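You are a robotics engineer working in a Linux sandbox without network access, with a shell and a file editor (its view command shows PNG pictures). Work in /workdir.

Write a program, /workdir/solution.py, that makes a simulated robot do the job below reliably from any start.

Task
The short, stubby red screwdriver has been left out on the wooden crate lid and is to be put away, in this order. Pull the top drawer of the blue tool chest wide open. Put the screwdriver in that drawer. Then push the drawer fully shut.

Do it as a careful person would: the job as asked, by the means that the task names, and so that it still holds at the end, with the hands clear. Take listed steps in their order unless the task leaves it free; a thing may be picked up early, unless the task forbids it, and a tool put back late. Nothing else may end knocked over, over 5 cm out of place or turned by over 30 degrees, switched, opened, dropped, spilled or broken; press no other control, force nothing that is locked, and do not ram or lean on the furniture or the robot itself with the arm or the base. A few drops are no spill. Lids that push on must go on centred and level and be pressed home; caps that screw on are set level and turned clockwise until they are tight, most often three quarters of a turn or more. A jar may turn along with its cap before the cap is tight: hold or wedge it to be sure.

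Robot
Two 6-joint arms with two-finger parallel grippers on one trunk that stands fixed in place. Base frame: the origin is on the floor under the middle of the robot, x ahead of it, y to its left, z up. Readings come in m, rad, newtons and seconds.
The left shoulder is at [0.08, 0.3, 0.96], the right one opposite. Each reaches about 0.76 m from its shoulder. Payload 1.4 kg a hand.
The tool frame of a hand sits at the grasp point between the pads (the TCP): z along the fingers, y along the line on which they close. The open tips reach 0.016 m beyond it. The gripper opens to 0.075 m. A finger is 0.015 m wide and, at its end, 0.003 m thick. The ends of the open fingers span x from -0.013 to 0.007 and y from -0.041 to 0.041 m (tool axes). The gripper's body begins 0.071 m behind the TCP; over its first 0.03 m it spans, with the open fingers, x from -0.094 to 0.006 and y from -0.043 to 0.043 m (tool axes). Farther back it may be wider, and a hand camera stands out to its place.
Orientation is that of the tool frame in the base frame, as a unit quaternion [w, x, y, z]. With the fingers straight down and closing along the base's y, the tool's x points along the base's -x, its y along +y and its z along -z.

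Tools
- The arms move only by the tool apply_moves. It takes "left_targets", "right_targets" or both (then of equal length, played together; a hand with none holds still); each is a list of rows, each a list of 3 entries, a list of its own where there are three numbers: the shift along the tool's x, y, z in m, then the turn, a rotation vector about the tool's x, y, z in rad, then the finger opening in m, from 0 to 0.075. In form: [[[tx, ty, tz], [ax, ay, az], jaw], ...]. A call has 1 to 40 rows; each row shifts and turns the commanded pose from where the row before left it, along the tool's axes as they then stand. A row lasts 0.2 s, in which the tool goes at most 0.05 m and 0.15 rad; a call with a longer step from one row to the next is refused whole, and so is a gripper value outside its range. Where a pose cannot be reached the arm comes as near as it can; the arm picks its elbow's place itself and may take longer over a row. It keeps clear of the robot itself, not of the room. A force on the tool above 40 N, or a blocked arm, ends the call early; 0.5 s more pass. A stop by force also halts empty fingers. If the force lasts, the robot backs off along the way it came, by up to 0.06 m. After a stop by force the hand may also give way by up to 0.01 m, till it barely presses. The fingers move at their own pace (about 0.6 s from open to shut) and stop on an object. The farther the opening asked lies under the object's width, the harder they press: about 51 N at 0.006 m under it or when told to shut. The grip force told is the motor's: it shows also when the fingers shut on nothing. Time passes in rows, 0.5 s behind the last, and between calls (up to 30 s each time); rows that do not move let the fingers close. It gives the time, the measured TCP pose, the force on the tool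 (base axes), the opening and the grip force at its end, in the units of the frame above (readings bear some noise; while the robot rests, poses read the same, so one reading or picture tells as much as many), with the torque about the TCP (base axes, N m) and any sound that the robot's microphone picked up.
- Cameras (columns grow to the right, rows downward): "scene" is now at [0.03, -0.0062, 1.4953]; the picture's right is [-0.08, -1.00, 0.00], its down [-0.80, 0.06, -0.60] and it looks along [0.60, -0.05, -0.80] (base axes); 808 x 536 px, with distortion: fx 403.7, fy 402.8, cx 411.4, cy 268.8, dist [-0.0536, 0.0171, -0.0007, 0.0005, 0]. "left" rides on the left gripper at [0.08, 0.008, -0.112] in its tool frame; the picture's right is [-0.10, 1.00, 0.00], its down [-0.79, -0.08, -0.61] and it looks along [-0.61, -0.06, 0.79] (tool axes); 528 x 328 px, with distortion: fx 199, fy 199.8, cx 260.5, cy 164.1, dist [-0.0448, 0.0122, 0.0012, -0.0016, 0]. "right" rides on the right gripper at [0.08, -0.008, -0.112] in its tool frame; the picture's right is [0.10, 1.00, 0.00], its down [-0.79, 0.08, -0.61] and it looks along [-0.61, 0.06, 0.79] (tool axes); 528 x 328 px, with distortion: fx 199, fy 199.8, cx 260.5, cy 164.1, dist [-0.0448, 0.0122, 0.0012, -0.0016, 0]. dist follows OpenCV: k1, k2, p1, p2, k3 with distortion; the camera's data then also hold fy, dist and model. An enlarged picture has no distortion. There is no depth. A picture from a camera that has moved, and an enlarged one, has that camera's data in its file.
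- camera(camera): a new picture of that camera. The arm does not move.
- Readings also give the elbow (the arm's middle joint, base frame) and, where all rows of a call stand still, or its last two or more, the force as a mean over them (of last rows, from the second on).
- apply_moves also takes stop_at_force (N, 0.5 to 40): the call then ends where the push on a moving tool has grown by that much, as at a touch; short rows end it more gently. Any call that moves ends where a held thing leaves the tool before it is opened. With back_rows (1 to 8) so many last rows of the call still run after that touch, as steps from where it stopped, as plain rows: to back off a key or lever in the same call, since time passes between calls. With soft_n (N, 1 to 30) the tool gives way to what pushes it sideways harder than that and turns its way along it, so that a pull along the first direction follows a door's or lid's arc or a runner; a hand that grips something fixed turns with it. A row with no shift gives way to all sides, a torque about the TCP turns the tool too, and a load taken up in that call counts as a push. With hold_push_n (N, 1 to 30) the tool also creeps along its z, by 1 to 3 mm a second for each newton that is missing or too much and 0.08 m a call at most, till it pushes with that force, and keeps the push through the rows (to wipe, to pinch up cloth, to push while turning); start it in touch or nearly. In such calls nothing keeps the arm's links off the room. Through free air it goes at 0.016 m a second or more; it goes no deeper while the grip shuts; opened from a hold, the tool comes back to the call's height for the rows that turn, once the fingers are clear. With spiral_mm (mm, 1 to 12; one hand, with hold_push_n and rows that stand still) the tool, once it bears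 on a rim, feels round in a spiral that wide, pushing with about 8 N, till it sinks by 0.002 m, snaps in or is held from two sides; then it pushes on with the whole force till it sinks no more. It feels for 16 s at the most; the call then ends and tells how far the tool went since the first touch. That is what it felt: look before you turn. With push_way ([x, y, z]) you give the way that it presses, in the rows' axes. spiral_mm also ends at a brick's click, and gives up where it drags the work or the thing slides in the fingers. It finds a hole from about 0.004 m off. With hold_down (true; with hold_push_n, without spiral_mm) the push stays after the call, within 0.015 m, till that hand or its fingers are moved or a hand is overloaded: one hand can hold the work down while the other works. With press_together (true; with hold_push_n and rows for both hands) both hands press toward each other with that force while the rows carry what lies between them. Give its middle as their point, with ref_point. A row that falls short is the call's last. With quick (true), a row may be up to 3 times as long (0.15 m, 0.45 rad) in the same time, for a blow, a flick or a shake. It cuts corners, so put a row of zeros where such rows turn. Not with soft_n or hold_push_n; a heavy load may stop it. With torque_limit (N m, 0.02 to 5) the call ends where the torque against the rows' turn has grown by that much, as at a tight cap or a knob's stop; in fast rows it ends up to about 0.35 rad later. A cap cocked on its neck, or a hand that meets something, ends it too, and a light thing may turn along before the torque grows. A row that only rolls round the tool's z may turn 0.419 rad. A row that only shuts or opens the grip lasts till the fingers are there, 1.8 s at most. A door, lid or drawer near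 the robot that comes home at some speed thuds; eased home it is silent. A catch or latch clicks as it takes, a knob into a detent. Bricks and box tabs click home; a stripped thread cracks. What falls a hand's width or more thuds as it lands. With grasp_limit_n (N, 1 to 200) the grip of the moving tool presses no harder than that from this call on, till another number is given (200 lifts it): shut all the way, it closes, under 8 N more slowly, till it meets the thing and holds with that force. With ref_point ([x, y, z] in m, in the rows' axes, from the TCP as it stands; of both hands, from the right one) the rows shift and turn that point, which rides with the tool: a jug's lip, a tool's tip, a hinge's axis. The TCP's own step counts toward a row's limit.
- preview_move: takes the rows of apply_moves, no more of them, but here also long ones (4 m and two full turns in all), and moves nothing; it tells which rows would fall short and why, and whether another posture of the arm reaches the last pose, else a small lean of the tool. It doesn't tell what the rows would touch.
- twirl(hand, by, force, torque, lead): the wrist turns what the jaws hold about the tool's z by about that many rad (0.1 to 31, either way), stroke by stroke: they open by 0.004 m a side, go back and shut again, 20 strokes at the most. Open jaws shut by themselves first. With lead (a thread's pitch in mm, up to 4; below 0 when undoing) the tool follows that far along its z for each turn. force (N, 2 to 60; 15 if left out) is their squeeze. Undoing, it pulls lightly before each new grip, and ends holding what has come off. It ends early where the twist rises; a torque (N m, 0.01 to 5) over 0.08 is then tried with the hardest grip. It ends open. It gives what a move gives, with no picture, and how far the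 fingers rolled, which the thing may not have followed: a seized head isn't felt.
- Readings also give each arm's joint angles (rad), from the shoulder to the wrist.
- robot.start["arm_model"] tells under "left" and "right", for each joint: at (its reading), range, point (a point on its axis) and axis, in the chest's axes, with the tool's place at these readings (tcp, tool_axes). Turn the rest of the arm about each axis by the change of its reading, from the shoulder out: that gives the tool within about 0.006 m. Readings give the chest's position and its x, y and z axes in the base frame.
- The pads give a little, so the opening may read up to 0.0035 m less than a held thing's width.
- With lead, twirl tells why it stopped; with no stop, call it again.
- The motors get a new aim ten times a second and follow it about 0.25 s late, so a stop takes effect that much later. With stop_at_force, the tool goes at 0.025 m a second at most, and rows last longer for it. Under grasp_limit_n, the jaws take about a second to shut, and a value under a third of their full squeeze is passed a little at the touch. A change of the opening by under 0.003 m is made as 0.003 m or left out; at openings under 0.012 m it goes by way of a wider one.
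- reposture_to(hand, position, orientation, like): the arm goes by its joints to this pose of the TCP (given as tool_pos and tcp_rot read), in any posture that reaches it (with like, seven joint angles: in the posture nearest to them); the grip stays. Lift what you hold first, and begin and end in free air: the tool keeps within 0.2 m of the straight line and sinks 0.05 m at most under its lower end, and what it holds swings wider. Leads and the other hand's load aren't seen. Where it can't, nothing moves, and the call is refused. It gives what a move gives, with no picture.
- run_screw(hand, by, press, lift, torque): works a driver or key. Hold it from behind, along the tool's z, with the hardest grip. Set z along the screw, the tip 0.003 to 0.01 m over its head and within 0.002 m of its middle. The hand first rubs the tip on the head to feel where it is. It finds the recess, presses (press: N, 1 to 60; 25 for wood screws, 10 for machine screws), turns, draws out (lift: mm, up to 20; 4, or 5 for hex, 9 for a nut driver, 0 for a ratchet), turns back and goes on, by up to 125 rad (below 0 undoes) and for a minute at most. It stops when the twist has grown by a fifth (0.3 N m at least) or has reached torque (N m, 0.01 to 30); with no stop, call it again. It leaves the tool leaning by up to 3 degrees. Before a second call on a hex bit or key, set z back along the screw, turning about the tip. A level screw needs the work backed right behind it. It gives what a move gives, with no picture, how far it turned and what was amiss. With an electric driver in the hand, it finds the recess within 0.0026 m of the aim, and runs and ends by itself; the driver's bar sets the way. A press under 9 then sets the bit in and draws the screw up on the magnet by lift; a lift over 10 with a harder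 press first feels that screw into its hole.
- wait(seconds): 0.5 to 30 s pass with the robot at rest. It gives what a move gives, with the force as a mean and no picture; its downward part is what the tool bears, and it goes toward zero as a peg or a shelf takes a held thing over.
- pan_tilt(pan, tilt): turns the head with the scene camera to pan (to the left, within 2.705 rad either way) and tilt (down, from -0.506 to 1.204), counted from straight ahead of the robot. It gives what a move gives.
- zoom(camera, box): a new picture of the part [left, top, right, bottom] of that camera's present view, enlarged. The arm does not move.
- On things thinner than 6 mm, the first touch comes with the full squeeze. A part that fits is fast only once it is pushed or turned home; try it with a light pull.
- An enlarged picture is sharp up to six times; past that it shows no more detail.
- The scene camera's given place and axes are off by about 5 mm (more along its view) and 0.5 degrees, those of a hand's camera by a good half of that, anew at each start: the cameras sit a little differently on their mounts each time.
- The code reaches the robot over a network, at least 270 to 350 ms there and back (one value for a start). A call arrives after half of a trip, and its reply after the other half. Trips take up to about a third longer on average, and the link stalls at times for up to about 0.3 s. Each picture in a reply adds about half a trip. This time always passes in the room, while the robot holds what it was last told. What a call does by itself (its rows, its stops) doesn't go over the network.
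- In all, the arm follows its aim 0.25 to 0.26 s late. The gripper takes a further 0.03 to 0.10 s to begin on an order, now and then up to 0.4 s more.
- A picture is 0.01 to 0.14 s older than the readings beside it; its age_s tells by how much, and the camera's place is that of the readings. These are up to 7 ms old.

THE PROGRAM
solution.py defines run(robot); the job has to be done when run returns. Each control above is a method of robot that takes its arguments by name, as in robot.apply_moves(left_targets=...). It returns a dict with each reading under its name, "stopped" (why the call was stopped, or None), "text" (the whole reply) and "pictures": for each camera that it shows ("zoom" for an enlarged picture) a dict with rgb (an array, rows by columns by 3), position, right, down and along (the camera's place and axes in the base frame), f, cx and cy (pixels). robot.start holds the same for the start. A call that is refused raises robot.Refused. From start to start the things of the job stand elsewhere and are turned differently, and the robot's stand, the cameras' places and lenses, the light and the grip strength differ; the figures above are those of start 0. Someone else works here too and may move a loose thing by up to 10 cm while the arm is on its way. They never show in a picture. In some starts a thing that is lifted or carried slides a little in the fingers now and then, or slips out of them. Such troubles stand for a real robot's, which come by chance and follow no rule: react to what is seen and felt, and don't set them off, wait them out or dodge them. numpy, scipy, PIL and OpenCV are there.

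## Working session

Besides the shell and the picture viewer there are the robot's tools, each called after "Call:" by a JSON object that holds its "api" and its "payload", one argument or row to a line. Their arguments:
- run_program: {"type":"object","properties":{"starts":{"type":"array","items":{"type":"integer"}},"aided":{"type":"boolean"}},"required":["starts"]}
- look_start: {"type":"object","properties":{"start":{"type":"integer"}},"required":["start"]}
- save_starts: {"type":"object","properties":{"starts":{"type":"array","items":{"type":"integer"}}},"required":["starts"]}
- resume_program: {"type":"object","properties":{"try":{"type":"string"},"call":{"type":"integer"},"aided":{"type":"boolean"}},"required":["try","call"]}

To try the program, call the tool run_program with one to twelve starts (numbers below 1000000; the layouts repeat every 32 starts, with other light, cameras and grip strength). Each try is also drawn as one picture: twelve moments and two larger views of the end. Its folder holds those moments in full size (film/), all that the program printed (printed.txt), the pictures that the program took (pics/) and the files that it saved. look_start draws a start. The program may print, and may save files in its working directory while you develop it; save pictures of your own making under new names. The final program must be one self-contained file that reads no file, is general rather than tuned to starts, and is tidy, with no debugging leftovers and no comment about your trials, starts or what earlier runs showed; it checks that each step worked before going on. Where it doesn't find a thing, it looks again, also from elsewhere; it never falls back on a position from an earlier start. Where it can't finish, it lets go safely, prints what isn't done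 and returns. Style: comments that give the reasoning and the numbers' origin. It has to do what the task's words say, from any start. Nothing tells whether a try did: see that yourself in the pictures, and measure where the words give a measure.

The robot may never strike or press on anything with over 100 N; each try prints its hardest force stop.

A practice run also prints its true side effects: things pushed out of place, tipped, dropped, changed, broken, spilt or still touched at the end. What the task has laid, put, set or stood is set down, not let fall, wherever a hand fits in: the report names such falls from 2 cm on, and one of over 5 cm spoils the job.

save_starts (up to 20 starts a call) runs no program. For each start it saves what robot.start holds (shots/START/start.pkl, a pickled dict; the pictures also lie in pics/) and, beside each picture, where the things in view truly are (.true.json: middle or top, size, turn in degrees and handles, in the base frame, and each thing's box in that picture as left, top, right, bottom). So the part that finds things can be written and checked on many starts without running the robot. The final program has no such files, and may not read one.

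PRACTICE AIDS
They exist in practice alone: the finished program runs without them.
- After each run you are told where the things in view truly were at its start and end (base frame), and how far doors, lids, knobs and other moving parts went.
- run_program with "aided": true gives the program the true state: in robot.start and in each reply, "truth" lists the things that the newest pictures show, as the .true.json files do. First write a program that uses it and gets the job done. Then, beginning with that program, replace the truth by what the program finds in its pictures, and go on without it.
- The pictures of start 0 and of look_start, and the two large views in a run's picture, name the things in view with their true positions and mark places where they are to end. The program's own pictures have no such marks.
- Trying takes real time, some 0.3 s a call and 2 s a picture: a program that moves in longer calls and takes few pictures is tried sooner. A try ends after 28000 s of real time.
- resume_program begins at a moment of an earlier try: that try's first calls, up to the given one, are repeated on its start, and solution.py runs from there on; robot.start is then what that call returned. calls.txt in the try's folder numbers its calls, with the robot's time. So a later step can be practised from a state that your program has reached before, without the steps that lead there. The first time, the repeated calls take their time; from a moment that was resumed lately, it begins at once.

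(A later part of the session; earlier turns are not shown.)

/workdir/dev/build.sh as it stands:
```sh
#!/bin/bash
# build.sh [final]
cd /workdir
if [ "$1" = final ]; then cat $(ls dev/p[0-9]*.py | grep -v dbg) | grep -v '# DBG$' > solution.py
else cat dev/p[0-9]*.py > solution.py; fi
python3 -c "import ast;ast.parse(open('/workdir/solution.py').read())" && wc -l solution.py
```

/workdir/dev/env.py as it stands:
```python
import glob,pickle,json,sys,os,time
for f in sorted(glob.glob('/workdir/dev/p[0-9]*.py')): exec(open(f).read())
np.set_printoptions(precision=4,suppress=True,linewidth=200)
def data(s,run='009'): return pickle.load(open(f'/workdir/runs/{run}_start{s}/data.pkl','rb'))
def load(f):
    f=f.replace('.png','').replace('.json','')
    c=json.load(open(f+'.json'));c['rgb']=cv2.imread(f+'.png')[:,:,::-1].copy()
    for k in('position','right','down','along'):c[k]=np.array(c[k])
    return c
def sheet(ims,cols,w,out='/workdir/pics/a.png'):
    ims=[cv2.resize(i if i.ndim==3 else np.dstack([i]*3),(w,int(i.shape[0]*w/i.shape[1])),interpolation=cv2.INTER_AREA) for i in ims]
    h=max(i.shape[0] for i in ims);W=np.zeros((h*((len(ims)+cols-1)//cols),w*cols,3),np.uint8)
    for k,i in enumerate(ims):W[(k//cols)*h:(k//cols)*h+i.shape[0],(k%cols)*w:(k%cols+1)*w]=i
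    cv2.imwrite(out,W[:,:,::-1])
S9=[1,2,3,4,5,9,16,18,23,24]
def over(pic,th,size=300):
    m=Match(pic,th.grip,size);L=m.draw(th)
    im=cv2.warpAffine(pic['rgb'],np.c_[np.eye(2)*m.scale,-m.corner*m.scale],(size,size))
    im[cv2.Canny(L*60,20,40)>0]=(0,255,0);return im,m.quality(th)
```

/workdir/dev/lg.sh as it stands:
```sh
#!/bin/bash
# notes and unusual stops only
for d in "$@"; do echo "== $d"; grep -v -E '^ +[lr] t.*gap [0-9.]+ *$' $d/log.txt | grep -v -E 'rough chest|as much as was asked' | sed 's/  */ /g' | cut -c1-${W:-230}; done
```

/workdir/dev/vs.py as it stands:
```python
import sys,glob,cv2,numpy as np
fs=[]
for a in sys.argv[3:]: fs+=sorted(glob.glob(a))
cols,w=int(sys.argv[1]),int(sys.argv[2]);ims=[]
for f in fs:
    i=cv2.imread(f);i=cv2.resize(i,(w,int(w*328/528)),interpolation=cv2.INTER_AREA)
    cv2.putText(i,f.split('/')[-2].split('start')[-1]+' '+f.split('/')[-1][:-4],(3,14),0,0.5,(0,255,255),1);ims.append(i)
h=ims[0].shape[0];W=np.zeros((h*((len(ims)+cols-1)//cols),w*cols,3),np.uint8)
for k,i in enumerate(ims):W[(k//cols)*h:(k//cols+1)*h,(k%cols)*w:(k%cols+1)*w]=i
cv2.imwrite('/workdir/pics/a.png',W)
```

```bash
cd /workdir; python3 dev/vs.py 4 470 'runs/015_start13/v0[0-4]*_[hs]*.png' 'runs/015_start13/v08*_[hs]*.png' 'runs/015_start19/v*_[hs]*.png'; ls runs/015_start19
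```

```text
calls.txt
film
film.png
log.txt
pics
printed.txt
solution.py
v001_find.pkl
v001_find.png
v004_hand.pkl
v004_hand.png
v006_hand.pkl
v006_hand.png
v020_hand.pkl
v020_hand.png
v023_slid.pkl
v023_slid.png
v026_shut.pkl
v026_shut.png
v030_find.pkl
v030_find.png
v033_find.pkl
v033_find.png
v036_find.pkl
v036_find.png
```

View /workdir/pics/a.png

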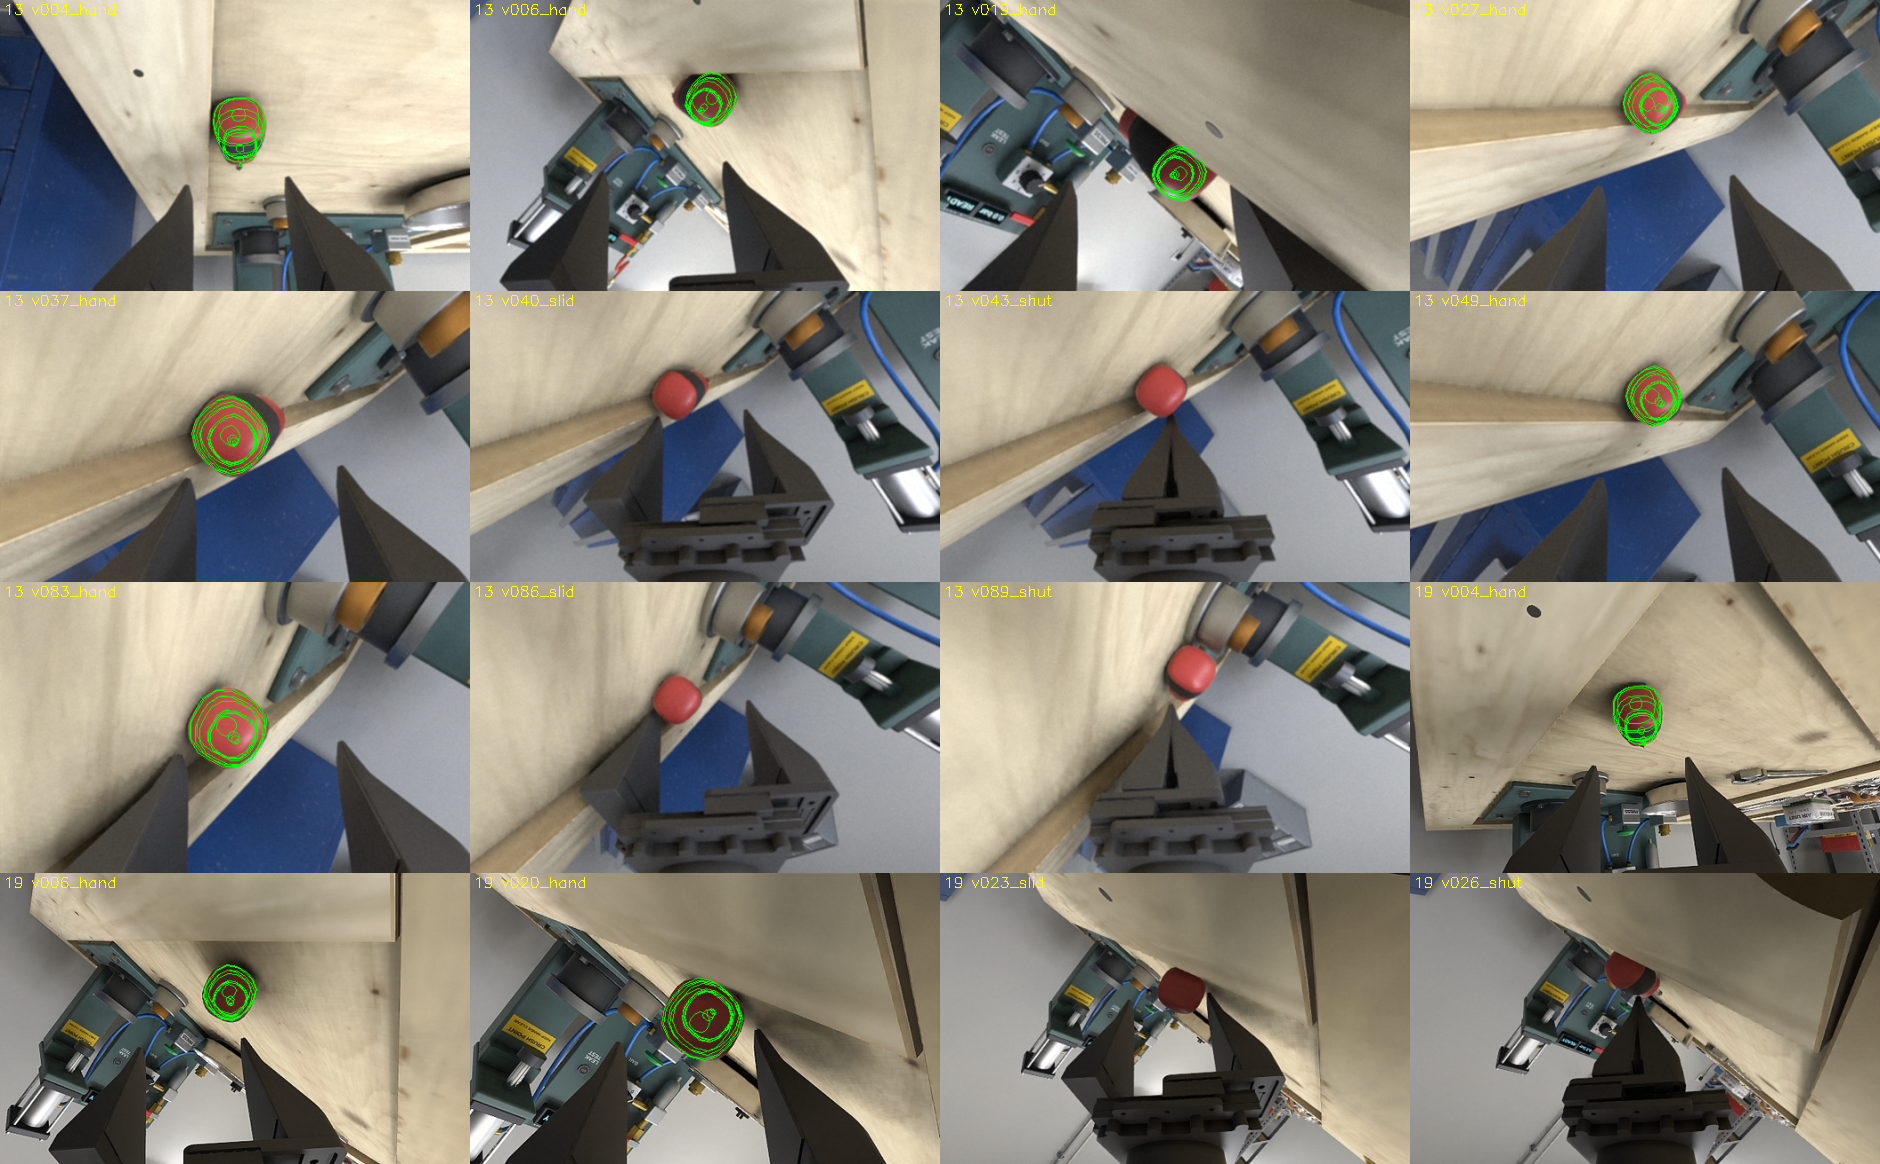

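```bash
cd /workdir; cat dev/x_drag.py; cat dev/t32.py; dev/build.sh; diff runs/013_start13/solution.py solution.py
```

```text
def plan_stroke(kinematics, thing, top_pitch=25):
    out = unit((thing.grip - kinematics.base) * [1, 1, 0])
    for beyond, pitch in ((0.008, 25), (0.008, 20), (0.004, 20), (0.004, 15), (0, 15), (-0.005, 15), (-0.01, 15)):
        R = aim(np.arctan2(out[1], out[0]), np.radians(pitch), np.pi / 2)
        tip = np.array([-0.0015, -np.sign(R[2, 1]) * 0.012, 0.016])
        p = thing.grip + AXIS_HEIGHT * UP + beyond * out - R @ tip
        if kinematics.inverse(p, R)[1] > 0.03:
            note("stroke", beyond, pitch)
            return p, R, out


def drag(job, thing):
    arm = job.left
    p, R, out = plan_stroke(arm.kinematics, thing)
    arm.jaw = 0.018
    arm.travel(p + 0.05 * UP - 0.04 * out, R, OVER_LID)
    thing = job.see_close(thing, 0.05)
    if thing is None:
        return None
    p, R, out = plan_stroke(arm.kinematics, thing)
    arm.play([(p + 0.03 * UP - 0.015 * out, R)], step=0.01)
    arm.step_to(p + 0.02 * UP - 0.005 * out)
    arm.step_to(p + 0.01 * UP)
    touched = arm.feel_down(p)
    note("touch", touched, np.round((arm.p - p) * 1000, 1))
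    job.see_close(thing, 0.05)
    for k in range(5):
        arm.shift(-0.012 * out, step=0.004)
        if k in (1, 4):
            job.see_close(Screwdriver(thing.grip - 0.008 * k * out, thing.axes), 0.05)
    arm.shift(0.05 * UP, step=0.01)
    return job.see_close(Screwdriver(thing.grip - 0.03 * out, thing.axes), 0.07)


def run(robot):
    job = Job(robot)
    for _ in range(2):
        thing = job.find_screwdriver()
        after = drag(job, thing)
        if after:
            print("moved", after.grip - thing.grip, np.degrees([thing.heading, after.heading]))
            break
exec(open('/workdir/dev/env.py').read())
st=pickle.load(open('/workdir/shots/0/start.pkl','rb'))
K=Kinematics(st,'left')
base=np.array([*K.base[:2],.8165]);out=level(.2)
for r in (.56,.62,.66,.69,.72,.74,.755,.765):
    row=[];t=time.time()
    for phi in (0,30,60,90,120,150,180):
        g=plan_grasp(K,Screwdriver(base+r*out,lying(.2+np.radians(phi))),[])
        row.append('None'.ljust(24) if g is None else ('%3.0f %3.0f %3.0f %3.0f %3.0f'%(*np.degrees(g.choice[:4]),1000*g.choice[4])+' '+'wF'[int(g.firm)]+'|').ljust(24))
    print(r,''.join(row),'%.0fs'%(time.time()-t))
1104 solution.py
43a44
> EASY_REACH = 0.65       # from the arm's yaw axis: a firm grasp reaches it however it lies
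388c389,390
<         # equal in white light, tell the colour cast.
---
>         # equal in white light, tell the colour cast. The press is as dark too, but green:
>         # log G/R is 0.2 there and under 0.05 on the grip.
392c394
<         dark *= 1 - self.red
---
>         dark *= (1 - self.red) * soft((0.11 - g + r) / 0.02)
455c457,460
<             return stiffness * (v[3]**2 + v[4]**2) - self.score(pose(v))
---
>             tried = pose(v)
>             # What lies on the lid can't seem steeper than its rest and the camera's error.
>             steep = max(abs(tried.axes[2, 0]) - 0.22, 0) * (freedom != HELD)
>             return stiffness * (v[3]**2 + v[4]**2 + 2000 * steep) - self.score(tried)
621,623c626,628
<     The jaws may be `skew` to the axis (shutting turns it straight), and the hand may lean
<     and tilt to reach farther. `p` is the TCP once shut, `touch` where the open tips meet
<     the lid, and `back` the way out, which keeps the handle between the fingers.
---
>     The jaws may be `skew` to the axis, and the hand may lean and tilt to reach farther.
>     `p` is the TCP once shut, `touch` where the open tips meet the lid, and `back` the way
>     out, which keeps the screwdriver between the fingers.
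626a632,634
>         self.choice = flip, skew, lean, tilt, along
>         # Past this tilt the lower finger has the handle only by the edge of its pad.
>         self.firm = abs(tilt) < np.radians(36) and along < 0.02
628d635
<         self.choice = flip, skew, lean, tilt, along  # DBG
631c638
<         self.gap = min(WIDE, 0.056 + 0.022 * abs(skew) + 0.012 * abs(tilt))
---
>         self.gap = min(WIDE, self.width + 0.023 + 0.022 * abs(skew) + 0.012 * abs(tilt))
637c644
<         self.p = p + max(sunk, 0) * normal / normal[2]
---
>         self.p = p + max(sunk, 0) * UP
639c646
<         self.hover = self.touch + HOVER * self.back
---
>         self.hover = self.touch + HOVER * unit(self.back + UP * (not self.firm))
642,643c649,651
< def plan_grasp(kinematics, thing, present=None):
<     """The plainest grasp within reach, or None; if tool axes are given, one near them.
---
> def plan_grasp(kinematics, thing, missed, present=None):
>     """The plainest grasp within reach, or None. It shuns the tool axes with which the
>     screwdriver was missed before, and keeps near the present ones if they are given.
648a657
>     margins = 0.08 * (0.016 - body[:, 2])  # the hand may be turned 5 degrees off its readings
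650,652c659,662
<     for along in (0, -0.006, 0.012, 0.025, 0.05):  # handle, then collar, then shaft
<         for flip, skew, lean, tilt in product((0, 180), range(-30, 31, 15), range(-30, 51, 5),
<                                               range(-35, 36, 5)):
---
>     for along, steepest in ((0, 55), (-0.008, 55), (0.012, 55), (0.04, 65), (0.055, 65)):
>         for flip, skew, lean, tilt in product((0, 180), range(-30, 31, 15),
>                                               [*range(-30, 30, 10), *range(30, 66, 5)],
>                                               range(-steepest, steepest + 1, 5)):
665,666c675,677
<         clear = lowest(body, grasp.touch, grasp.R) - max(grasp.surface, BOARD - 0.01) - 0.01
<         cost += 400 * max(0, 0.08 - room) + 1500 * max(0, 0.02 - clear)
---
>         clear = (grasp.touch[2] + body @ grasp.R[2] - margins).min() - grasp.surface
>         cost += 400 * max(0, 0.08 - room) + 1200 * max(0, BOARD - PANEL + 0.008 - clear)
>         cost += 20 * (not grasp.firm) + 25 * sum(angle_between(R, grasp.R) < 0.35 for R in missed)
758a770
>         self.missed = []        # the tool axes of grasps that didn't catch it
919c931
<         grasp = plan_grasp(arm.kinematics, thing)
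---
>         grasp = plan_grasp(arm.kinematics, thing, self.missed)
929c941
<             grasp = thing and plan_grasp(arm.kinematics, thing, arm.R)
---
>             grasp = thing and plan_grasp(arm.kinematics, thing, self.missed, arm.R)
935,937c947,949
<     def pick_up(self, thing, grasp):
<         """Lower the open fingers round the handle till they touch the lid, shut them and
<         lift. Gives the screwdriver's pose in the hand, or None if it didn't come along."""
---
>     def close_on(self, thing, grasp):
>         """Lower the open fingers round the screwdriver till they touch the lid, and shut
>         them. Gives its pose in the tool frame if they have it."""
941c953
<         above = grasp.touch + 0.010 * grasp.back
---
>         above = grasp.touch + 0.010 * grasp.back / grasp.back[2]
949,958c961
<         if touched and seen:
<             raise_by = grasp.p[2] - grasp.touch[2]
<             if raise_by > 0.002:  # tilted fingers rather follow the lid down as they shut
<                 arm.rise(raise_by)
<             arm.set_jaws(0)
<             note("shut on", arm.gap, grasp.width)  # DBG
<         # Caught 30 degrees askew between the pads' edges, it is up to 14 mm wider.
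<         if not (arm.holding() and -0.008 < arm.gap - grasp.width < 0.016):
<             arm.set_jaws(grasp.gap)
<             arm.play([(grasp.hover, grasp.R)], step=0.01)
---
>         if not (touched and seen):
960,962c963,1000
<         expected = seen.relative_to(arm.p, arm.R).between_pads()
<         arm.play([(grasp.touch + 0.05 * grasp.back, grasp.R)], step=0.01)
<         return self.see_in_hand(expected)
---
>         missing = (Grasp(seen, *grasp.choice).touch - arm.p) * [1, 1, 0]
>         if np.linalg.norm(missing) > 0.005:
>             arm.shift(missing, step=0.004)  # the tips slide the rest of the way on the lid
>             note("slid", np.round(missing * 1000, 1), np.round((Grasp(seen, *grasp.choice).touch - arm.p) * 1000, 1))  # DBG
>             keep("slid", self.picture("left"))  # DBG
>         rise = grasp.p[2] - grasp.touch[2]
>         if rise > 0.002:
>             arm.rise(rise)
>         elif rise < -0.006:  # the lower of two tilted fingers must follow the lid as it shuts
>             arm.shift(rise * UP)
>         arm.set_jaws(0)
>         note("shut on", arm.gap, grasp.width)  # DBG
>         keep("shut", self.picture("left"))  # DBG
>         # Caught 30 degrees askew between the pads' edges, it is up to 14 mm wider.
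>         if arm.holding() and (not grasp.firm or -0.008 < arm.gap - grasp.width < 0.016):
>             return seen.relative_to(arm.p, arm.R).between_pads()
>         return None
> 
>     def pick_up(self, thing, grasp):
>         """Lift the screwdriver and give its pose in the hand, or None if it isn't there.
>         A grasp that isn't firm only draws it along the lid, to where a firm one reaches."""
>         arm = self.left
>         held = self.close_on(thing, grasp)
>         if held and grasp.firm:
>             arm.play([(grasp.touch + 0.05 * grasp.back, grasp.R)], step=0.01)
>             return self.see_in_hand(held)
>         nearer = np.zeros(3)
>         if held:
>             out = (thing.grip - arm.kinematics.base) * [1, 1, 0]
>             nearer = -max(np.linalg.norm(out) - EASY_REACH, 0.03) * unit(out)
>             arm.shift(nearer, step=0.005)
>             note("drawn", np.round(nearer * 1000), arm.gap)  # DBG
>             keep("drawn", self.picture("left"))  # DBG
>         else:
>             self.missed.append(grasp.R)
>         arm.set_jaws(grasp.gap)
>         arm.play([(grasp.touch + nearer + 0.04 * grasp.back, grasp.R), (grasp.hover + nearer, grasp.R)], step=0.01)
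>         return None
```

```bash
cd /workdir; W=200 dev/lg.sh runs/014_start* | head -120; ls runs/014_start*/ | head -40
```

```text
== runs/014_start13
found scene [0.6783 0.3129 0.8165] 8.4013 r 0.6186
stroke 0.0080 25
hand sees [0.6763 0.317 0.8239] [-2. 4.2 7.4] [ 4. -7.] 0.7626
stroke 0.0080 25
touch True [ 5.1 0.6 -2.9]
hand sees [0.6759 0.3192 0.822 ] [-0.4 2.2 -1.9] [ 3. -5.] 0.6931
hand sees [0.6617 0.3181 0.8222] [-6.6 1.3 -1.7] [4. 0.] 0.7057
hand sees [0.6502 0.316 0.8212] [ 5.9 -0.2 -2.7] [5. 0.] 0.6911
hand sees [0.6507 0.3181 0.8239] [ 4.4 1.8 -0. ] [ 5. -6.] 0.7250
== runs/014_start14
found scene [0.6509 0.3883 0.8165] 101.3983 r 0.5975
stroke 0.0080 25
hand sees [0.6656 0.3952 0.8077] [14.8 6.8 -8.8] [102. -8.] 0.8033
stroke 0.0080 25
touch True [4. 0.5 1.3]
hand sees [0.6627 0.3972 0.8146] [-2.9 2. 6.9] [100. -11.] 0.7356
hand sees [0.6588 0.3941 0.8134] [1. 0.1 5.7] [100. -7.] 0.7366
hand sees [0.642 0.3908 0.8087] [7.9 0.6 1. ] [98. -3.] 0.7738
hand sees [0.6419 0.3923 0.8091] [5.9 1.8 1.4] [97. -8.] 0.7925
== runs/014_start21
found scene [0.6574 0.3967 0.8165] -37.4408 r 0.6051
stroke 0.0080 25
hand sees [0.6722 0.3961 0.8103] [14.8 -0.6 -6.2] [-38. -9.] 0.7843
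stroke 0.0080 25
touch True [ 5.3 1.4 -1.8]
hand sees [0.6711 0.4037 0.8121] [-1.2 7.7 1.8] [-34. -11.] 0.8241
hand sees [0.6615 0.4005 0.8126] [-2.8 5.7 2.3] [-37. -2.] 0.8034
hand sees [0.6604 0.3966 0.8096] [19.8 5.5 -0.7] [-21. -13.] 0.8777
hand sees [0.657 0.3963 0.8113] [14.4 4.9 1. ] [-25. -11.] 0.8000
== runs/014_start26
found scene [0.7133 0.4584 0.8165] 174.6146 r 0.6722
stroke 0.0080 25
hand sees [0.7154 0.4585 0.8259] [2.1 0.1 9.4] [174. -6.] 0.7985
stroke 0.0080 25
touch True [ 2.8 1. -2.8]
hand sees [0.7142 0.46 0.8282] [-1.2 1.5 2.3] [175. -4.] 0.7655
hand sees [0.7105 0.4558 0.826 ] [ 2.9 -0.8 0.1] [172. -6.] 0.7898
hand sees [0.7104 0.4554 0.8268] [26.2 4.4 0.9] [171. -6.] 0.7383
hand sees [0.712 0.4571 0.8263] [25.8 5.7 0.3] [171. -5.] 0.7817
runs/014_start13/:
calls.txt
film
film.png
log.txt
pics
printed.txt
solution.py
v001_find.pkl
v001_find.png
v004_hand.pkl
v004_hand.png
v018_hand.pkl
v018_hand.png
v021_hand.pkl
v021_hand.png
v025_hand.pkl
v025_hand.png
v027_hand.pkl
v027_hand.png

runs/014_start14/:
calls.txt
film
film.png
log.txt
pics
printed.txt
solution.py
v001_find.pkl
v001_find.png
v004_hand.pkl
v004_hand.png
v016_hand.pkl
v016_hand.png
v019_hand.pkl
v019_hand.png
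v023_hand.pkl
v023_hand.png
v025_hand.pkl
```

```bash
cd /workdir; for d in runs/01[0-3]_start*; do awk -v D=$(basename $d) '/^found/{f=$0} /^grasp/{g=$0} /^touch/{t=$0} /^shut on/{print D, "|", f, "|", g, "|", t, "|", $0}' $d/log.txt | sed 's/  */ /g; s/found scene//' | cut -c1-220; done
```

```text
010_start1 | | grasp [ 0. 0. 40. 0.] 0 [0.6957 0.387 0.8203] | touch True [ 0.8979 -0.3425 3.198 ] | shut on 0.0350 0.0330
011_start0 | | grasp [ 0. 0. 0. 25.] 0 [0.6655 0.3931 0.8339] | touch True [-3.4147 -0.5861 -0.3074] | shut on 0.0347 0.0330
011_start0 | | grasp [ 0. 0. 0. 20.] 0 [0.6435 0.3961 0.8299] | touch True [-2.4665 -0.0482 0.186 ] | shut on 0.0353 0.0330
011_start16 | | grasp [180. 0. 45. -15.] 0.0500 [0.7276 0.3145 0.8425] | touch True [-3.5908 1.9507 -6.2163] | shut on 0.0050 0.0056
011_start23 | | grasp [180. 0. 35. 0.] 0 [0.6761 0.3841 0.8225] | touch True [-2.2171 -1.0798 0.5627] | shut on 0.0351 0.0330
011_start4 | | grasp [180. 0. 50. -25.] 0.0500 [0.7622 0.3306 0.8251] | touch True [-2.7049 0.2283 4.267 ] | shut on 0.0050 0.0056
012_start10 | | grasp [ 0. 0. 10. 15.] 0 [0.6278 0.402 0.8202] | touch True [0.4785 0.718 2.1307] | shut on 0.0357 0.0330
012_start11 | | grasp [ 0. 0. 40. 0.] 0 [0.6947 0.401 0.8171] | touch True [0.4535 0.374 2.879 ] | shut on 0.0348 0.0330
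012_start12 | | grasp [ 0. 0. 5. -15.] 0 [0.6262 0.2602 0.8189] | touch True [-2.5208 0.6105 5.5483] | shut on 0.0340 0.0330
012_start12 | | grasp [180. 0. 30. 0.] 0 [0.6344 0.238 0.811 ] | touch True [-2.3479 -1.0858 3.7184] | shut on 0.0348 0.0330
012_start12 | | grasp [180. 0. 30. 0.] 0 [0.6196 0.2303 0.8122] | touch True [3.0657 1.0499 1.7744] | shut on 0.0344 0.0330
012_start2 | | grasp [ 0. 0. 5. 30.] 0 [0.6829 0.4178 0.8339] | touch True [-3.1764 -0.4512 0.6311] | shut on 0.0348 0.0330
012_start3 | | grasp [180. 15. 45. 0.] 0 [0.6767 0.4134 0.8225] | touch True [-0.2721 1.9807 4.1084] | shut on 0.0376 0.0330
012_start5 | | grasp [180. 0. 40. 0.] 0 [0.6911 0.4211 0.8124] | touch True [-0.0676 -0.8095 -0.5504] | shut on 0.0353 0.0330
012_start6 | | grasp [ 0. 0. 15. -15.] 0 [0.6323 0.4183 0.8196] | touch True [ 0.0825 -2.18 8.8656] | shut on 0.0338 0.0330
012_start7 | | grasp [180. 0. 45. -5.] 0 [0.6376 0.5149 0.8364] | touch True [ 0.3889 -2.6008 -1.9449] | shut on 0.0381 0.0330
012_start8 | | grasp [180. 0. 35. 0.] 0 [0.6471 0.3643 0.8127] | touch True [-2.0366 -2.3581 2.9734] | shut on 0.0342 0.0330
012_start9 | | grasp [180. 30. 45. 10.] 0 [0.6815 0.5019 0.8169] | touch True [-3.0814 0.3232 1.77 ] | shut on 0.0411 0.0330
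012_start9 | | grasp [180. 30. 45. 5.] 0 [0.6805 0.501 0.8138] | touch True [-4.0088 0.3036 1.9768] | shut on 0.0462 0.0330
012_start9 | | grasp [180. 30. 45. 5.] 0 [0.6829 0.4966 0.8135] | touch True [-4.7122 -1.2936 2.0264] | shut on 0.0455 0.0330
012_start9 | | grasp [180. 30. 45. 5.] 0 [0.6827 0.4919 0.8142] | touch True [-4.038 0.6752 1.8147] | shut on 0.0462 0.0330
012_start9 | | grasp [180. 30. 45. 5.] 0 [0.6844 0.4883 0.8137] | touch True [-2.1861 1.714 1.7278] | shut on 0.0392 0.0330
013_start13 |  [0.678 0.3127 0.8165] 8.0663 r 0.6183 | grasp [ 0. 0. 35. 0.] 0 [0.6685 0.3155 0.8199] | touch True [ 1.2 0.2 16.5] | shut on 0.0330 0.0330
013_start14 |  [0.651 0.3888 0.8165] 101.8692 r 0.5978 | grasp [ 0. 0. 5. -20.] 0 [0.6574 0.3955 0.8131] | touch True [-2.9 -1. 11.2] | shut on 0.0346 0.0330
013_start15 |  [0.6106 0.5221 0.8165] 63.0241 r 0.5935 | grasp [ 0. 0. 40. 0.] 0 [0.6134 0.5272 0.8235] | touch True [-1.4 -2.7 -0.7] | shut on 0.0348 0.0330
013_start17 |  [0.6712 0.3785 0.8165] 170.0008 r 0.6160 | grasp [180. 0. 40. 0.] 0 [0.6797 0.3862 0.8081] | touch True [-0.1 2.3 3.5] | shut on 0.0345 0.0330
013_start19 |  [0.6764 0.3956 0.8165] 43.3116 r 0.6238 | grasp [ 0. 0. 40. -5.] 0 [0.6804 0.3941 0.8218] | touch True [ 0.4 -1.3 3.9] | shut on 0.0341 0.0330
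013_start20 |  [0.6781 0.5204 0.8165] -144.1992 r 0.6562 | grasp [180. 0. 45. 0.] 0 [0.681 0.511 0.8166] | touch True [-1.7 -1.9 3.4] | shut on 0.0349 0.0330
013_start22 |  [0.7262 0.4613 0.8165] 2.0535 r 0.6853 | grasp [ 0. 0. 45. 5.] 0 [0.7065 0.4513 0.8196] | touch True [-1.2 -2. 3.9] | shut on 0.0341 0.0330
013_start25 |  [0.614 0.4401 0.8165] -38.6831 r 0.5715 | grasp [ 0. 0. 35. 5.] 0 [0.6299 0.4454 0.82 ] | touch True [-2.3 1.2 -0.5] | shut on 0.0348 0.0330
013_start26 |  [0.7894 0.4691 0.8165] 170.5683 r 0.7488 | grasp [180. 0. 50. 25.] 0.0120 [0.7364 0.4713 0.8617] | touch True [ -2.3 -2.3 -27.1] | shut on 0.0000 0.0293
013_start26 |  [0.7896 0.4701 0.8165] 174.2459 r 0.7492 | grasp [180. 0. 50. 25.] 0.0250 [0.7331 0.4672 0.8565] | touch True [ -3.2 -2.7 -22.5] | shut on 0.0000 0.0259
013_start26 |  [0.7886 0.4665 0.8165] 155.3326 r 0.7474 | grasp [180. 15. 50. 25.] 0.0250 [0.7393 0.4739 0.8546] | touch True [ -3.6 -2.1 -19.6] | shut on 0.0000 0.0259
013_start27 |  [0.6969 0.3923 0.8165] 81.3717 r 0.6436 | grasp [ 0. -15. 40. -20.] 0 [0.7007 0.3889 0.8423] | touch True [-2.7 -0.4 -5. ] | shut on 0.0370 0.0330
013_start28 |  [0.6092 0.4457 0.8165] -17.8240 r 0.5681 | grasp [ 0. 0. 25. 0.] 0 [0.6034 0.4406 0.82 ] | touch True [-1. 1. -1.4] | shut on 0.0347 0.0330
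```

```bash
cd /workdir; sed -n '/^found scene \[0.7375/,/^found scene \[0.8021/p' runs/015_start27/log.txt | cut -c1-150; python3 dev/vs.py 4 470 'runs/015_start27/v*_[hs]*.png'
```

```text
found scene [0.7375 0.412  0.8165] 100.0146 r 0.6868
grasp [  0. -30.  45. -30.] 0 [0.7337 0.4067 0.834 ]
    l t75 p [0.7011 0.3916 0.886 ] lag [-1.3  3.  -4. ] F [-9.6  0.   0.2] gap 0.0748   
hand sees [0.746  0.4157 0.8312] [ 8.4  3.6 14.7] [98. -8.] 0.7278
grasp [  0. -30.  40. -35.] 0 [0.7416 0.4109 0.8516]
    l t81 p [0.7172 0.4034 0.8829] lag [ 0.5  3.1 -2. ] F [-15.3  -1.7  -0.6] gap 0.0748   
    l t82 p [0.7279 0.4081 0.8734] lag [-1.5  3.  -4.6] F [-12.7  -1.7  -0.5] gap 0.0748   
    l t84 p [0.7334 0.4092 0.8626] lag [-1.5  3.2 -5.5] F [ 3.1 -0.5  0.9] gap 0.0748   
    l t85 p [0.7333 0.4093 0.8606] lag [-1.4  3.1 -6.5] F [-3.4 -0.9  0.4] gap 0.0748   
    l t86 p [0.7331 0.4092 0.8579] lag [-1.2  3.2 -6.8] F [-12.3  -1.4   1. ] gap 0.0748   
    l t87 p [0.734  0.4097 0.8583] lag [ -2.1   2.7 -10.2] F [-0.4 -0.2  1.9] gap 0.0748   
    l t88 p [0.7334 0.4097 0.8528] lag [-1.5  2.7 -7.7] F [-0.1 -0.5  2.3] gap 0.0748   
    l t89 p [0.7339 0.4099 0.8504] lag [-2.   2.5 -8.3] F [-0.1  1.5  1.9] gap 0.0748   
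    l t90 p [0.7338 0.41   0.85  ] lag [ -1.9   2.4 -10.9] F [-3.4 -0.3  1.3] gap 0.0748   
    l t91 p [0.7343 0.4096 0.8496] lag [ -2.4   2.8 -13.5] F [-3.6 -0.4  5. ] gap 0.0748   
    l t92 p [0.7344 0.4097 0.8493] lag [ -2.5   2.7 -16.2] F [ 0.4 -1.3  4.3] gap 0.0748   
    l t93 p [0.7343 0.4097 0.849 ] lag [ -2.4   2.7 -18.9] F [-1.9 -1.2  7.3] gap 0.0748   
touch True [-7.3 -1.2 -2.6]
hand sees [0.7431 0.4188 0.8304] [-2.9  3.1 -0.8] [99. -6.] 0.6438
    l t96 p [0.7385 0.4113 0.8492] lag [ -2.2   5.4 -19.1] F [-12.1  -2.5   4.1] gap 0.0748   
slid [4.5 4.3 0. ] [0.3 2.7 1.6]
    l t98 p [0.7408 0.4115 0.849 ] lag [ -4.5   5.2 -29.9] F [-6.2 -2.5  7. ] gap 0.0748   
    l t100 p [0.7404 0.4131 0.8364] lag [ -4.1   3.6 -17.3] F [-4.3 -1.7  2.4] gap 0.0000   
shut on 0.0000 0.0330
    l t103 p [0.7529 0.4069 0.8535] lag [-16.6   9.8 -34.4] F [-0.3 -0.8 -0.2] gap 0.0750   
    l t106 p [0.7029 0.4002 0.884 ] lag [ 1.   3.7 13.8] F [10.   1.1 -0.4] gap 0.0750   
    l t111 p [0.2309 0.5932 0.9492] lag [-1.8  1.8  0.8] F [2.4 2.4 1.3] gap 0.0750   
found scene [0.8021 0.4297 0.8165] 56.5984 r 0.7535
```

View /workdir/pics/a.png

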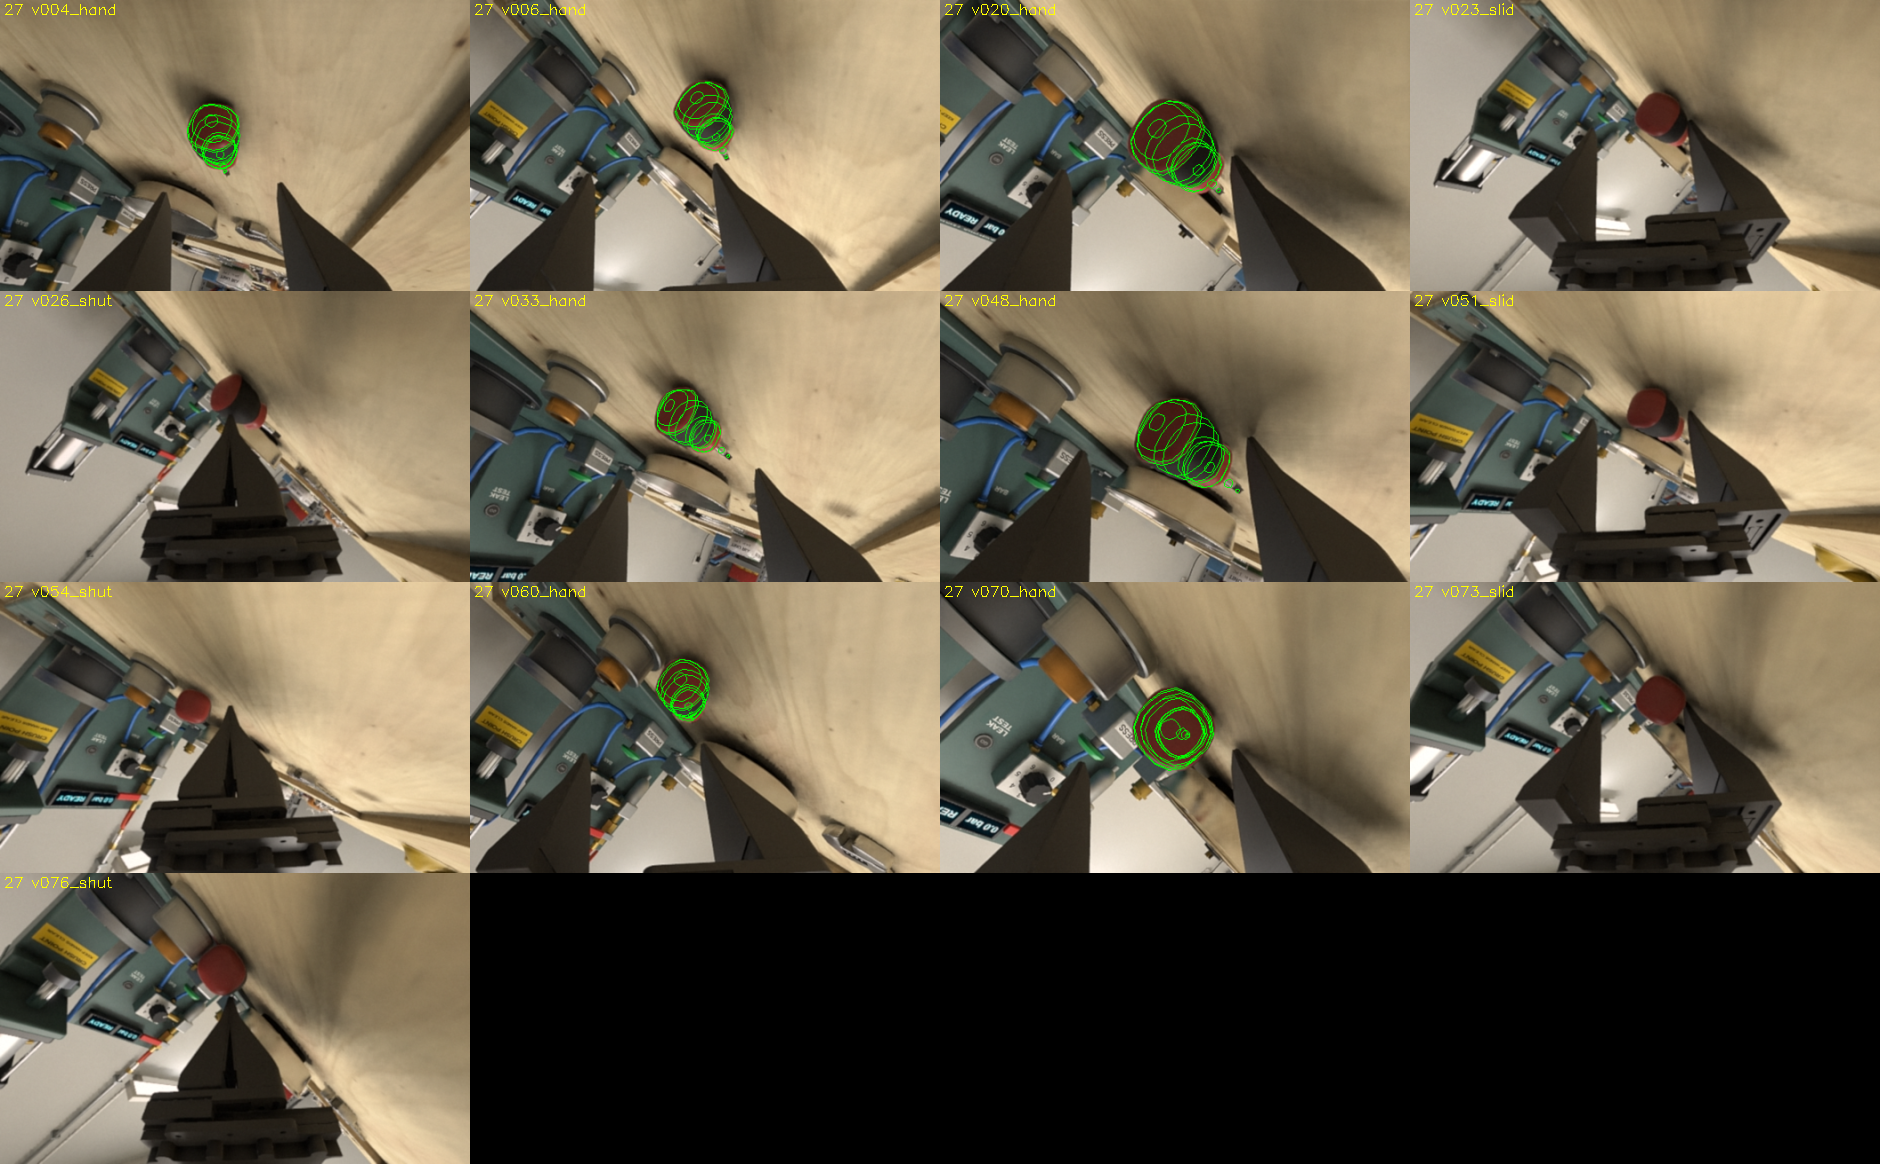

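```bash
cd /workdir; W=150 dev/lg.sh runs/013_start21 | head -20; ls runs/013_start21 runs/013_start21/pics | head -60; cat runs/013_start21/calls.txt | head -50 | cut -c1-120
```

```text
== runs/013_start21
chest [ 0.7941 -0.2033 0.9123] -0.0032
pinch [ 0.794 -0.2233 0.916 ] [ 0.9638 0.1668 -0.2079]
pinched [ 0.8086 -0.2211 0.9135] 0.0273
drawer 0.3756 0.0279
found scene [0.658 0.397 0.8165] -37.6484 r 0.6057
grasp [ 0. 0. 40. 0.] 0 [0.6532 0.4007 0.8168]
hand sees [0.7972 0.4457 0.8156] [139.2 48.7 -0.9] [-71. -6.] 0.6389
no grasp
found scene [0.788 0.4509 0.8165] -78.1863 r 0.7433
no grasp
found scene [0.7877 0.451 0.8165] -77.6169 r 0.7431
no grasp
found scene [0.7879 0.4509 0.8165] -78.3068 r 0.7433
no grasp
found scene [0.7883 0.451 0.8165] -78.6063 r 0.7437
no grasp
found scene [0.7874 0.4508 0.8165] -77.6436 r 0.7427
no grasp
found scene [0.7884 0.4511 0.8165] -78.6039 r 0.7438
runs/013_start21:
calls.txt
film
film.png
log.txt
pics
printed.txt
solution.py
v036_find.pkl
v036_find.png
v039_hand.pkl
v039_hand.png
v042_find.pkl
v042_find.png
v045_find.pkl
v045_find.png
v048_find.pkl
v048_find.png
v051_find.pkl
v051_find.png
v054_find.pkl
v054_find.png
v057_find.pkl
v057_find.png
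v060_find.pkl
v060_find.png

runs/013_start21/pics:
000_left.json
000_left.png
000_right.json
000_right.png
000_scene.json
000_scene.png
005_scene.json
005_scene.png
006_zoom.json
006_zoom.png
045_scene.json
045_scene.png
046_zoom.json
046_zoom.png
049_left.json
049_left.png
050_zoom.json
050_zoom.png
054_scene.json
054_scene.png
055_zoom.json
055_zoom.png
059_scene.json
059_scene.png
060_zoom.json
060_zoom.png
064_scene.json
064_scene.png
065_zoom.json
065_zoom.png
069_scene.json
069_scene.png
1 4.7 s apply_moves
2 8.5 s apply_moves
3 10.0 s pan_tilt
4 10.3 s camera
5 11.1 s zoom
6 13.3 s apply_moves
7 19.9 s apply_moves
8 21.7 s apply_moves
9 22.9 s apply_moves
10 24.0 s apply_moves
11 25.0 s apply_moves
12 26.0 s apply_moves
13 27.0 s apply_moves
14 28.0 s apply_moves
15 29.0 s apply_moves
16 30.1 s apply_moves
17 31.1 s apply_moves
18 32.1 s apply_moves
19 33.1 s apply_moves
20 34.1 s apply_moves
21 35.4 s apply_moves
22 36.6 s apply_moves
23 37.6 s apply_moves
24 39.6 s apply_moves
25 44.8 s apply_moves
26 46.2 s apply_moves
27 47.2 s apply_moves
28 48.3 s apply_moves
29 49.3 s apply_moves
30 50.3 s apply_moves
31 51.3 s apply_moves
32 52.3 s apply_moves
33 53.4 s apply_moves
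34 54.4 s apply_moves
35 55.8 s apply_moves
36 57.7 s pan_tilt
37 58.0 s camera
38 58.5 s zoom
39 66.5 s apply_moves
40 66.8 s camera
41 67.3 s zoom
42 75.2 s apply_moves
43 76.5 s pan_tilt
44 76.8 s camera
45 77.3 s zoom
46 81.9 s apply_moves
47 83.2 s pan_tilt
48 83.5 s camera
49 84.0 s zoom
50 89.1 s apply_moves
```

```bash
cd /workdir; sed -n '/^class Grasp/,/^class Landing/p' runs/013_start13/solution.py; sed -n '/def hover_over/,/def see_in_hand/p' runs/013_start13/solution.py
```

```text
class Grasp:
    """A way to take the lying screwdriver, `along` its axis from the handle's middle.

    The jaws may be `skew` to the axis (shutting turns it straight), and the hand may lean
    and tilt to reach farther. `p` is the TCP once shut, `touch` where the open tips meet
    the lid, and `back` the way out, which keeps the handle between the fingers.
    """

    def __init__(self, thing, flip, skew, lean, tilt, along):
        heading = thing.heading + flip + skew
        self.choice = flip, skew, lean, tilt, along  # DBG
        self.R = across(heading, lean, tilt)
        self.width = 2 * np.interp(GRIP_AT + along, *np.array(PROFILE)[:, :2].T)
        self.gap = min(WIDE, 0.056 + 0.022 * abs(skew) + 0.012 * abs(tilt))
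        self.surface = thing.grip[2] - AXIS_HEIGHT
        normal = turn(level(heading), tilt) @ UP
        self.back = unit(normal - self.R[:, 2])
        p = thing.grip + along * thing.axes[:, 0] - self.R @ PAD
        sunk = self.surface + 0.001 - lowest(finger_tips(self.width), p, self.R)
        self.p = p + max(sunk, 0) * normal / normal[2]
        self.touch = self.p + (self.surface - lowest(finger_tips(self.gap), self.p, self.R)) * UP
        self.hover = self.touch + HOVER * self.back


def plan_grasp(kinematics, thing, present=None):
    """The plainest grasp within reach, or None; if tool axes are given, one near them.

    Costs are in degrees of tilt, which is what most weakens the hold.
    """
    outline = hand_outline(0.06)
    body = outline[outline[:, 2] < -0.03]
    options = []
    for along in (0, -0.006, 0.012, 0.025, 0.05):  # handle, then collar, then shaft
        for flip, skew, lean, tilt in product((0, 180), range(-30, 31, 15), range(-30, 51, 5),
                                              range(-35, 36, 5)):
            cost = (abs(tilt) + max(abs(tilt) - 25, 0) + 0.3 * abs(lean) + 0.45 * abs(skew)
                    + 700 * abs(along) + flip / 30)
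            options.append((cost, np.radians([flip, skew, lean, tilt]), along))
    best, found = np.inf, None
    for cost, angles, along in sorted(options, key=lambda option: option[0]):
        if cost >= best:
            break
        grasp = Grasp(thing, *angles, along)
        room = kinematics.inverse(grasp.touch, grasp.R)[1]
        if room < 0.01:
            continue
        room = min(room, kinematics.inverse(grasp.hover, grasp.R)[1] + 0.03)
        clear = lowest(body, grasp.touch, grasp.R) - max(grasp.surface, BOARD - 0.01) - 0.01
        cost += 400 * max(0, 0.08 - room) + 1500 * max(0, 0.02 - clear)
        if present is not None:
            cost += 15 * angle_between(present, grasp.R)
        if room > 0.01 and clear > 0 and cost < best:
            best, found = cost, grasp
    return found


class Landing:
    def hover_over(self, thing):
        """Bring the open hand over the screwdriver and see it from there. Gives it with
        the grasp, or None if it isn't where it was expected."""
        arm = self.left
        grasp = plan_grasp(arm.kinematics, thing)
        for _ in range(3):
            if grasp is None:
                note("no grasp")  # DBG
                return None
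            note("grasp", np.degrees(grasp.choice[:4]), grasp.choice[4], grasp.touch)  # DBG
            arm.jaw = grasp.gap
            far = np.linalg.norm(grasp.hover - arm.p) > 0.08
            arm.travel(grasp.hover, grasp.R, OVER_LID if far else BOARD + 0.01)
            thing = self.see_close(thing, 0.05)
            grasp = thing and plan_grasp(arm.kinematics, thing, arm.R)
            if (grasp and np.linalg.norm(grasp.hover - arm.p) < 0.035
                    and angle_between(grasp.R, arm.R) < 0.3):
                return thing, grasp
        return None

    def pick_up(self, thing, grasp):
        """Lower the open fingers round the handle till they touch the lid, shut them and
        lift. Gives the screwdriver's pose in the hand, or None if it didn't come along."""
        arm, self.grasp = self.left, grasp
        note("grasp", np.degrees(grasp.choice[:4]), grasp.choice[4], grasp.touch)  # DBG
        arm.jaw = grasp.gap
        above = grasp.touch + 0.010 * grasp.back
        arm.play([(grasp.hover, grasp.R), (above + 0.025 * grasp.back, grasp.R)], step=0.01)
        for back in (0.012, 0):
            arm.step_to(above + back * grasp.back)
        touched = arm.feel_down(grasp.touch)
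        note("touch", touched, np.round((arm.p - grasp.touch) * 1000, 1))  # DBG
        self.sag = np.clip(grasp.surface + arm.p[2] - grasp.touch[2] - PANEL, 0, 0.02)
        seen = self.see_close(thing, 0.02)
        if touched and seen:
            raise_by = grasp.p[2] - grasp.touch[2]
            if raise_by > 0.002:  # tilted fingers rather follow the lid down as they shut
                arm.rise(raise_by)
            arm.set_jaws(0)
            note("shut on", arm.gap, grasp.width)  # DBG
        # Caught 30 degrees askew between the pads' edges, it is up to 14 mm wider.
        if not (arm.holding() and -0.008 < arm.gap - grasp.width < 0.016):
            arm.set_jaws(grasp.gap)
            arm.play([(grasp.hover, grasp.R)], step=0.01)
            return None
        expected = seen.relative_to(arm.p, arm.R).between_pads()
        arm.play([(grasp.touch + 0.05 * grasp.back, grasp.R)], step=0.01)
        return self.see_in_hand(expected)

    def see_in_hand(self, expected):
```

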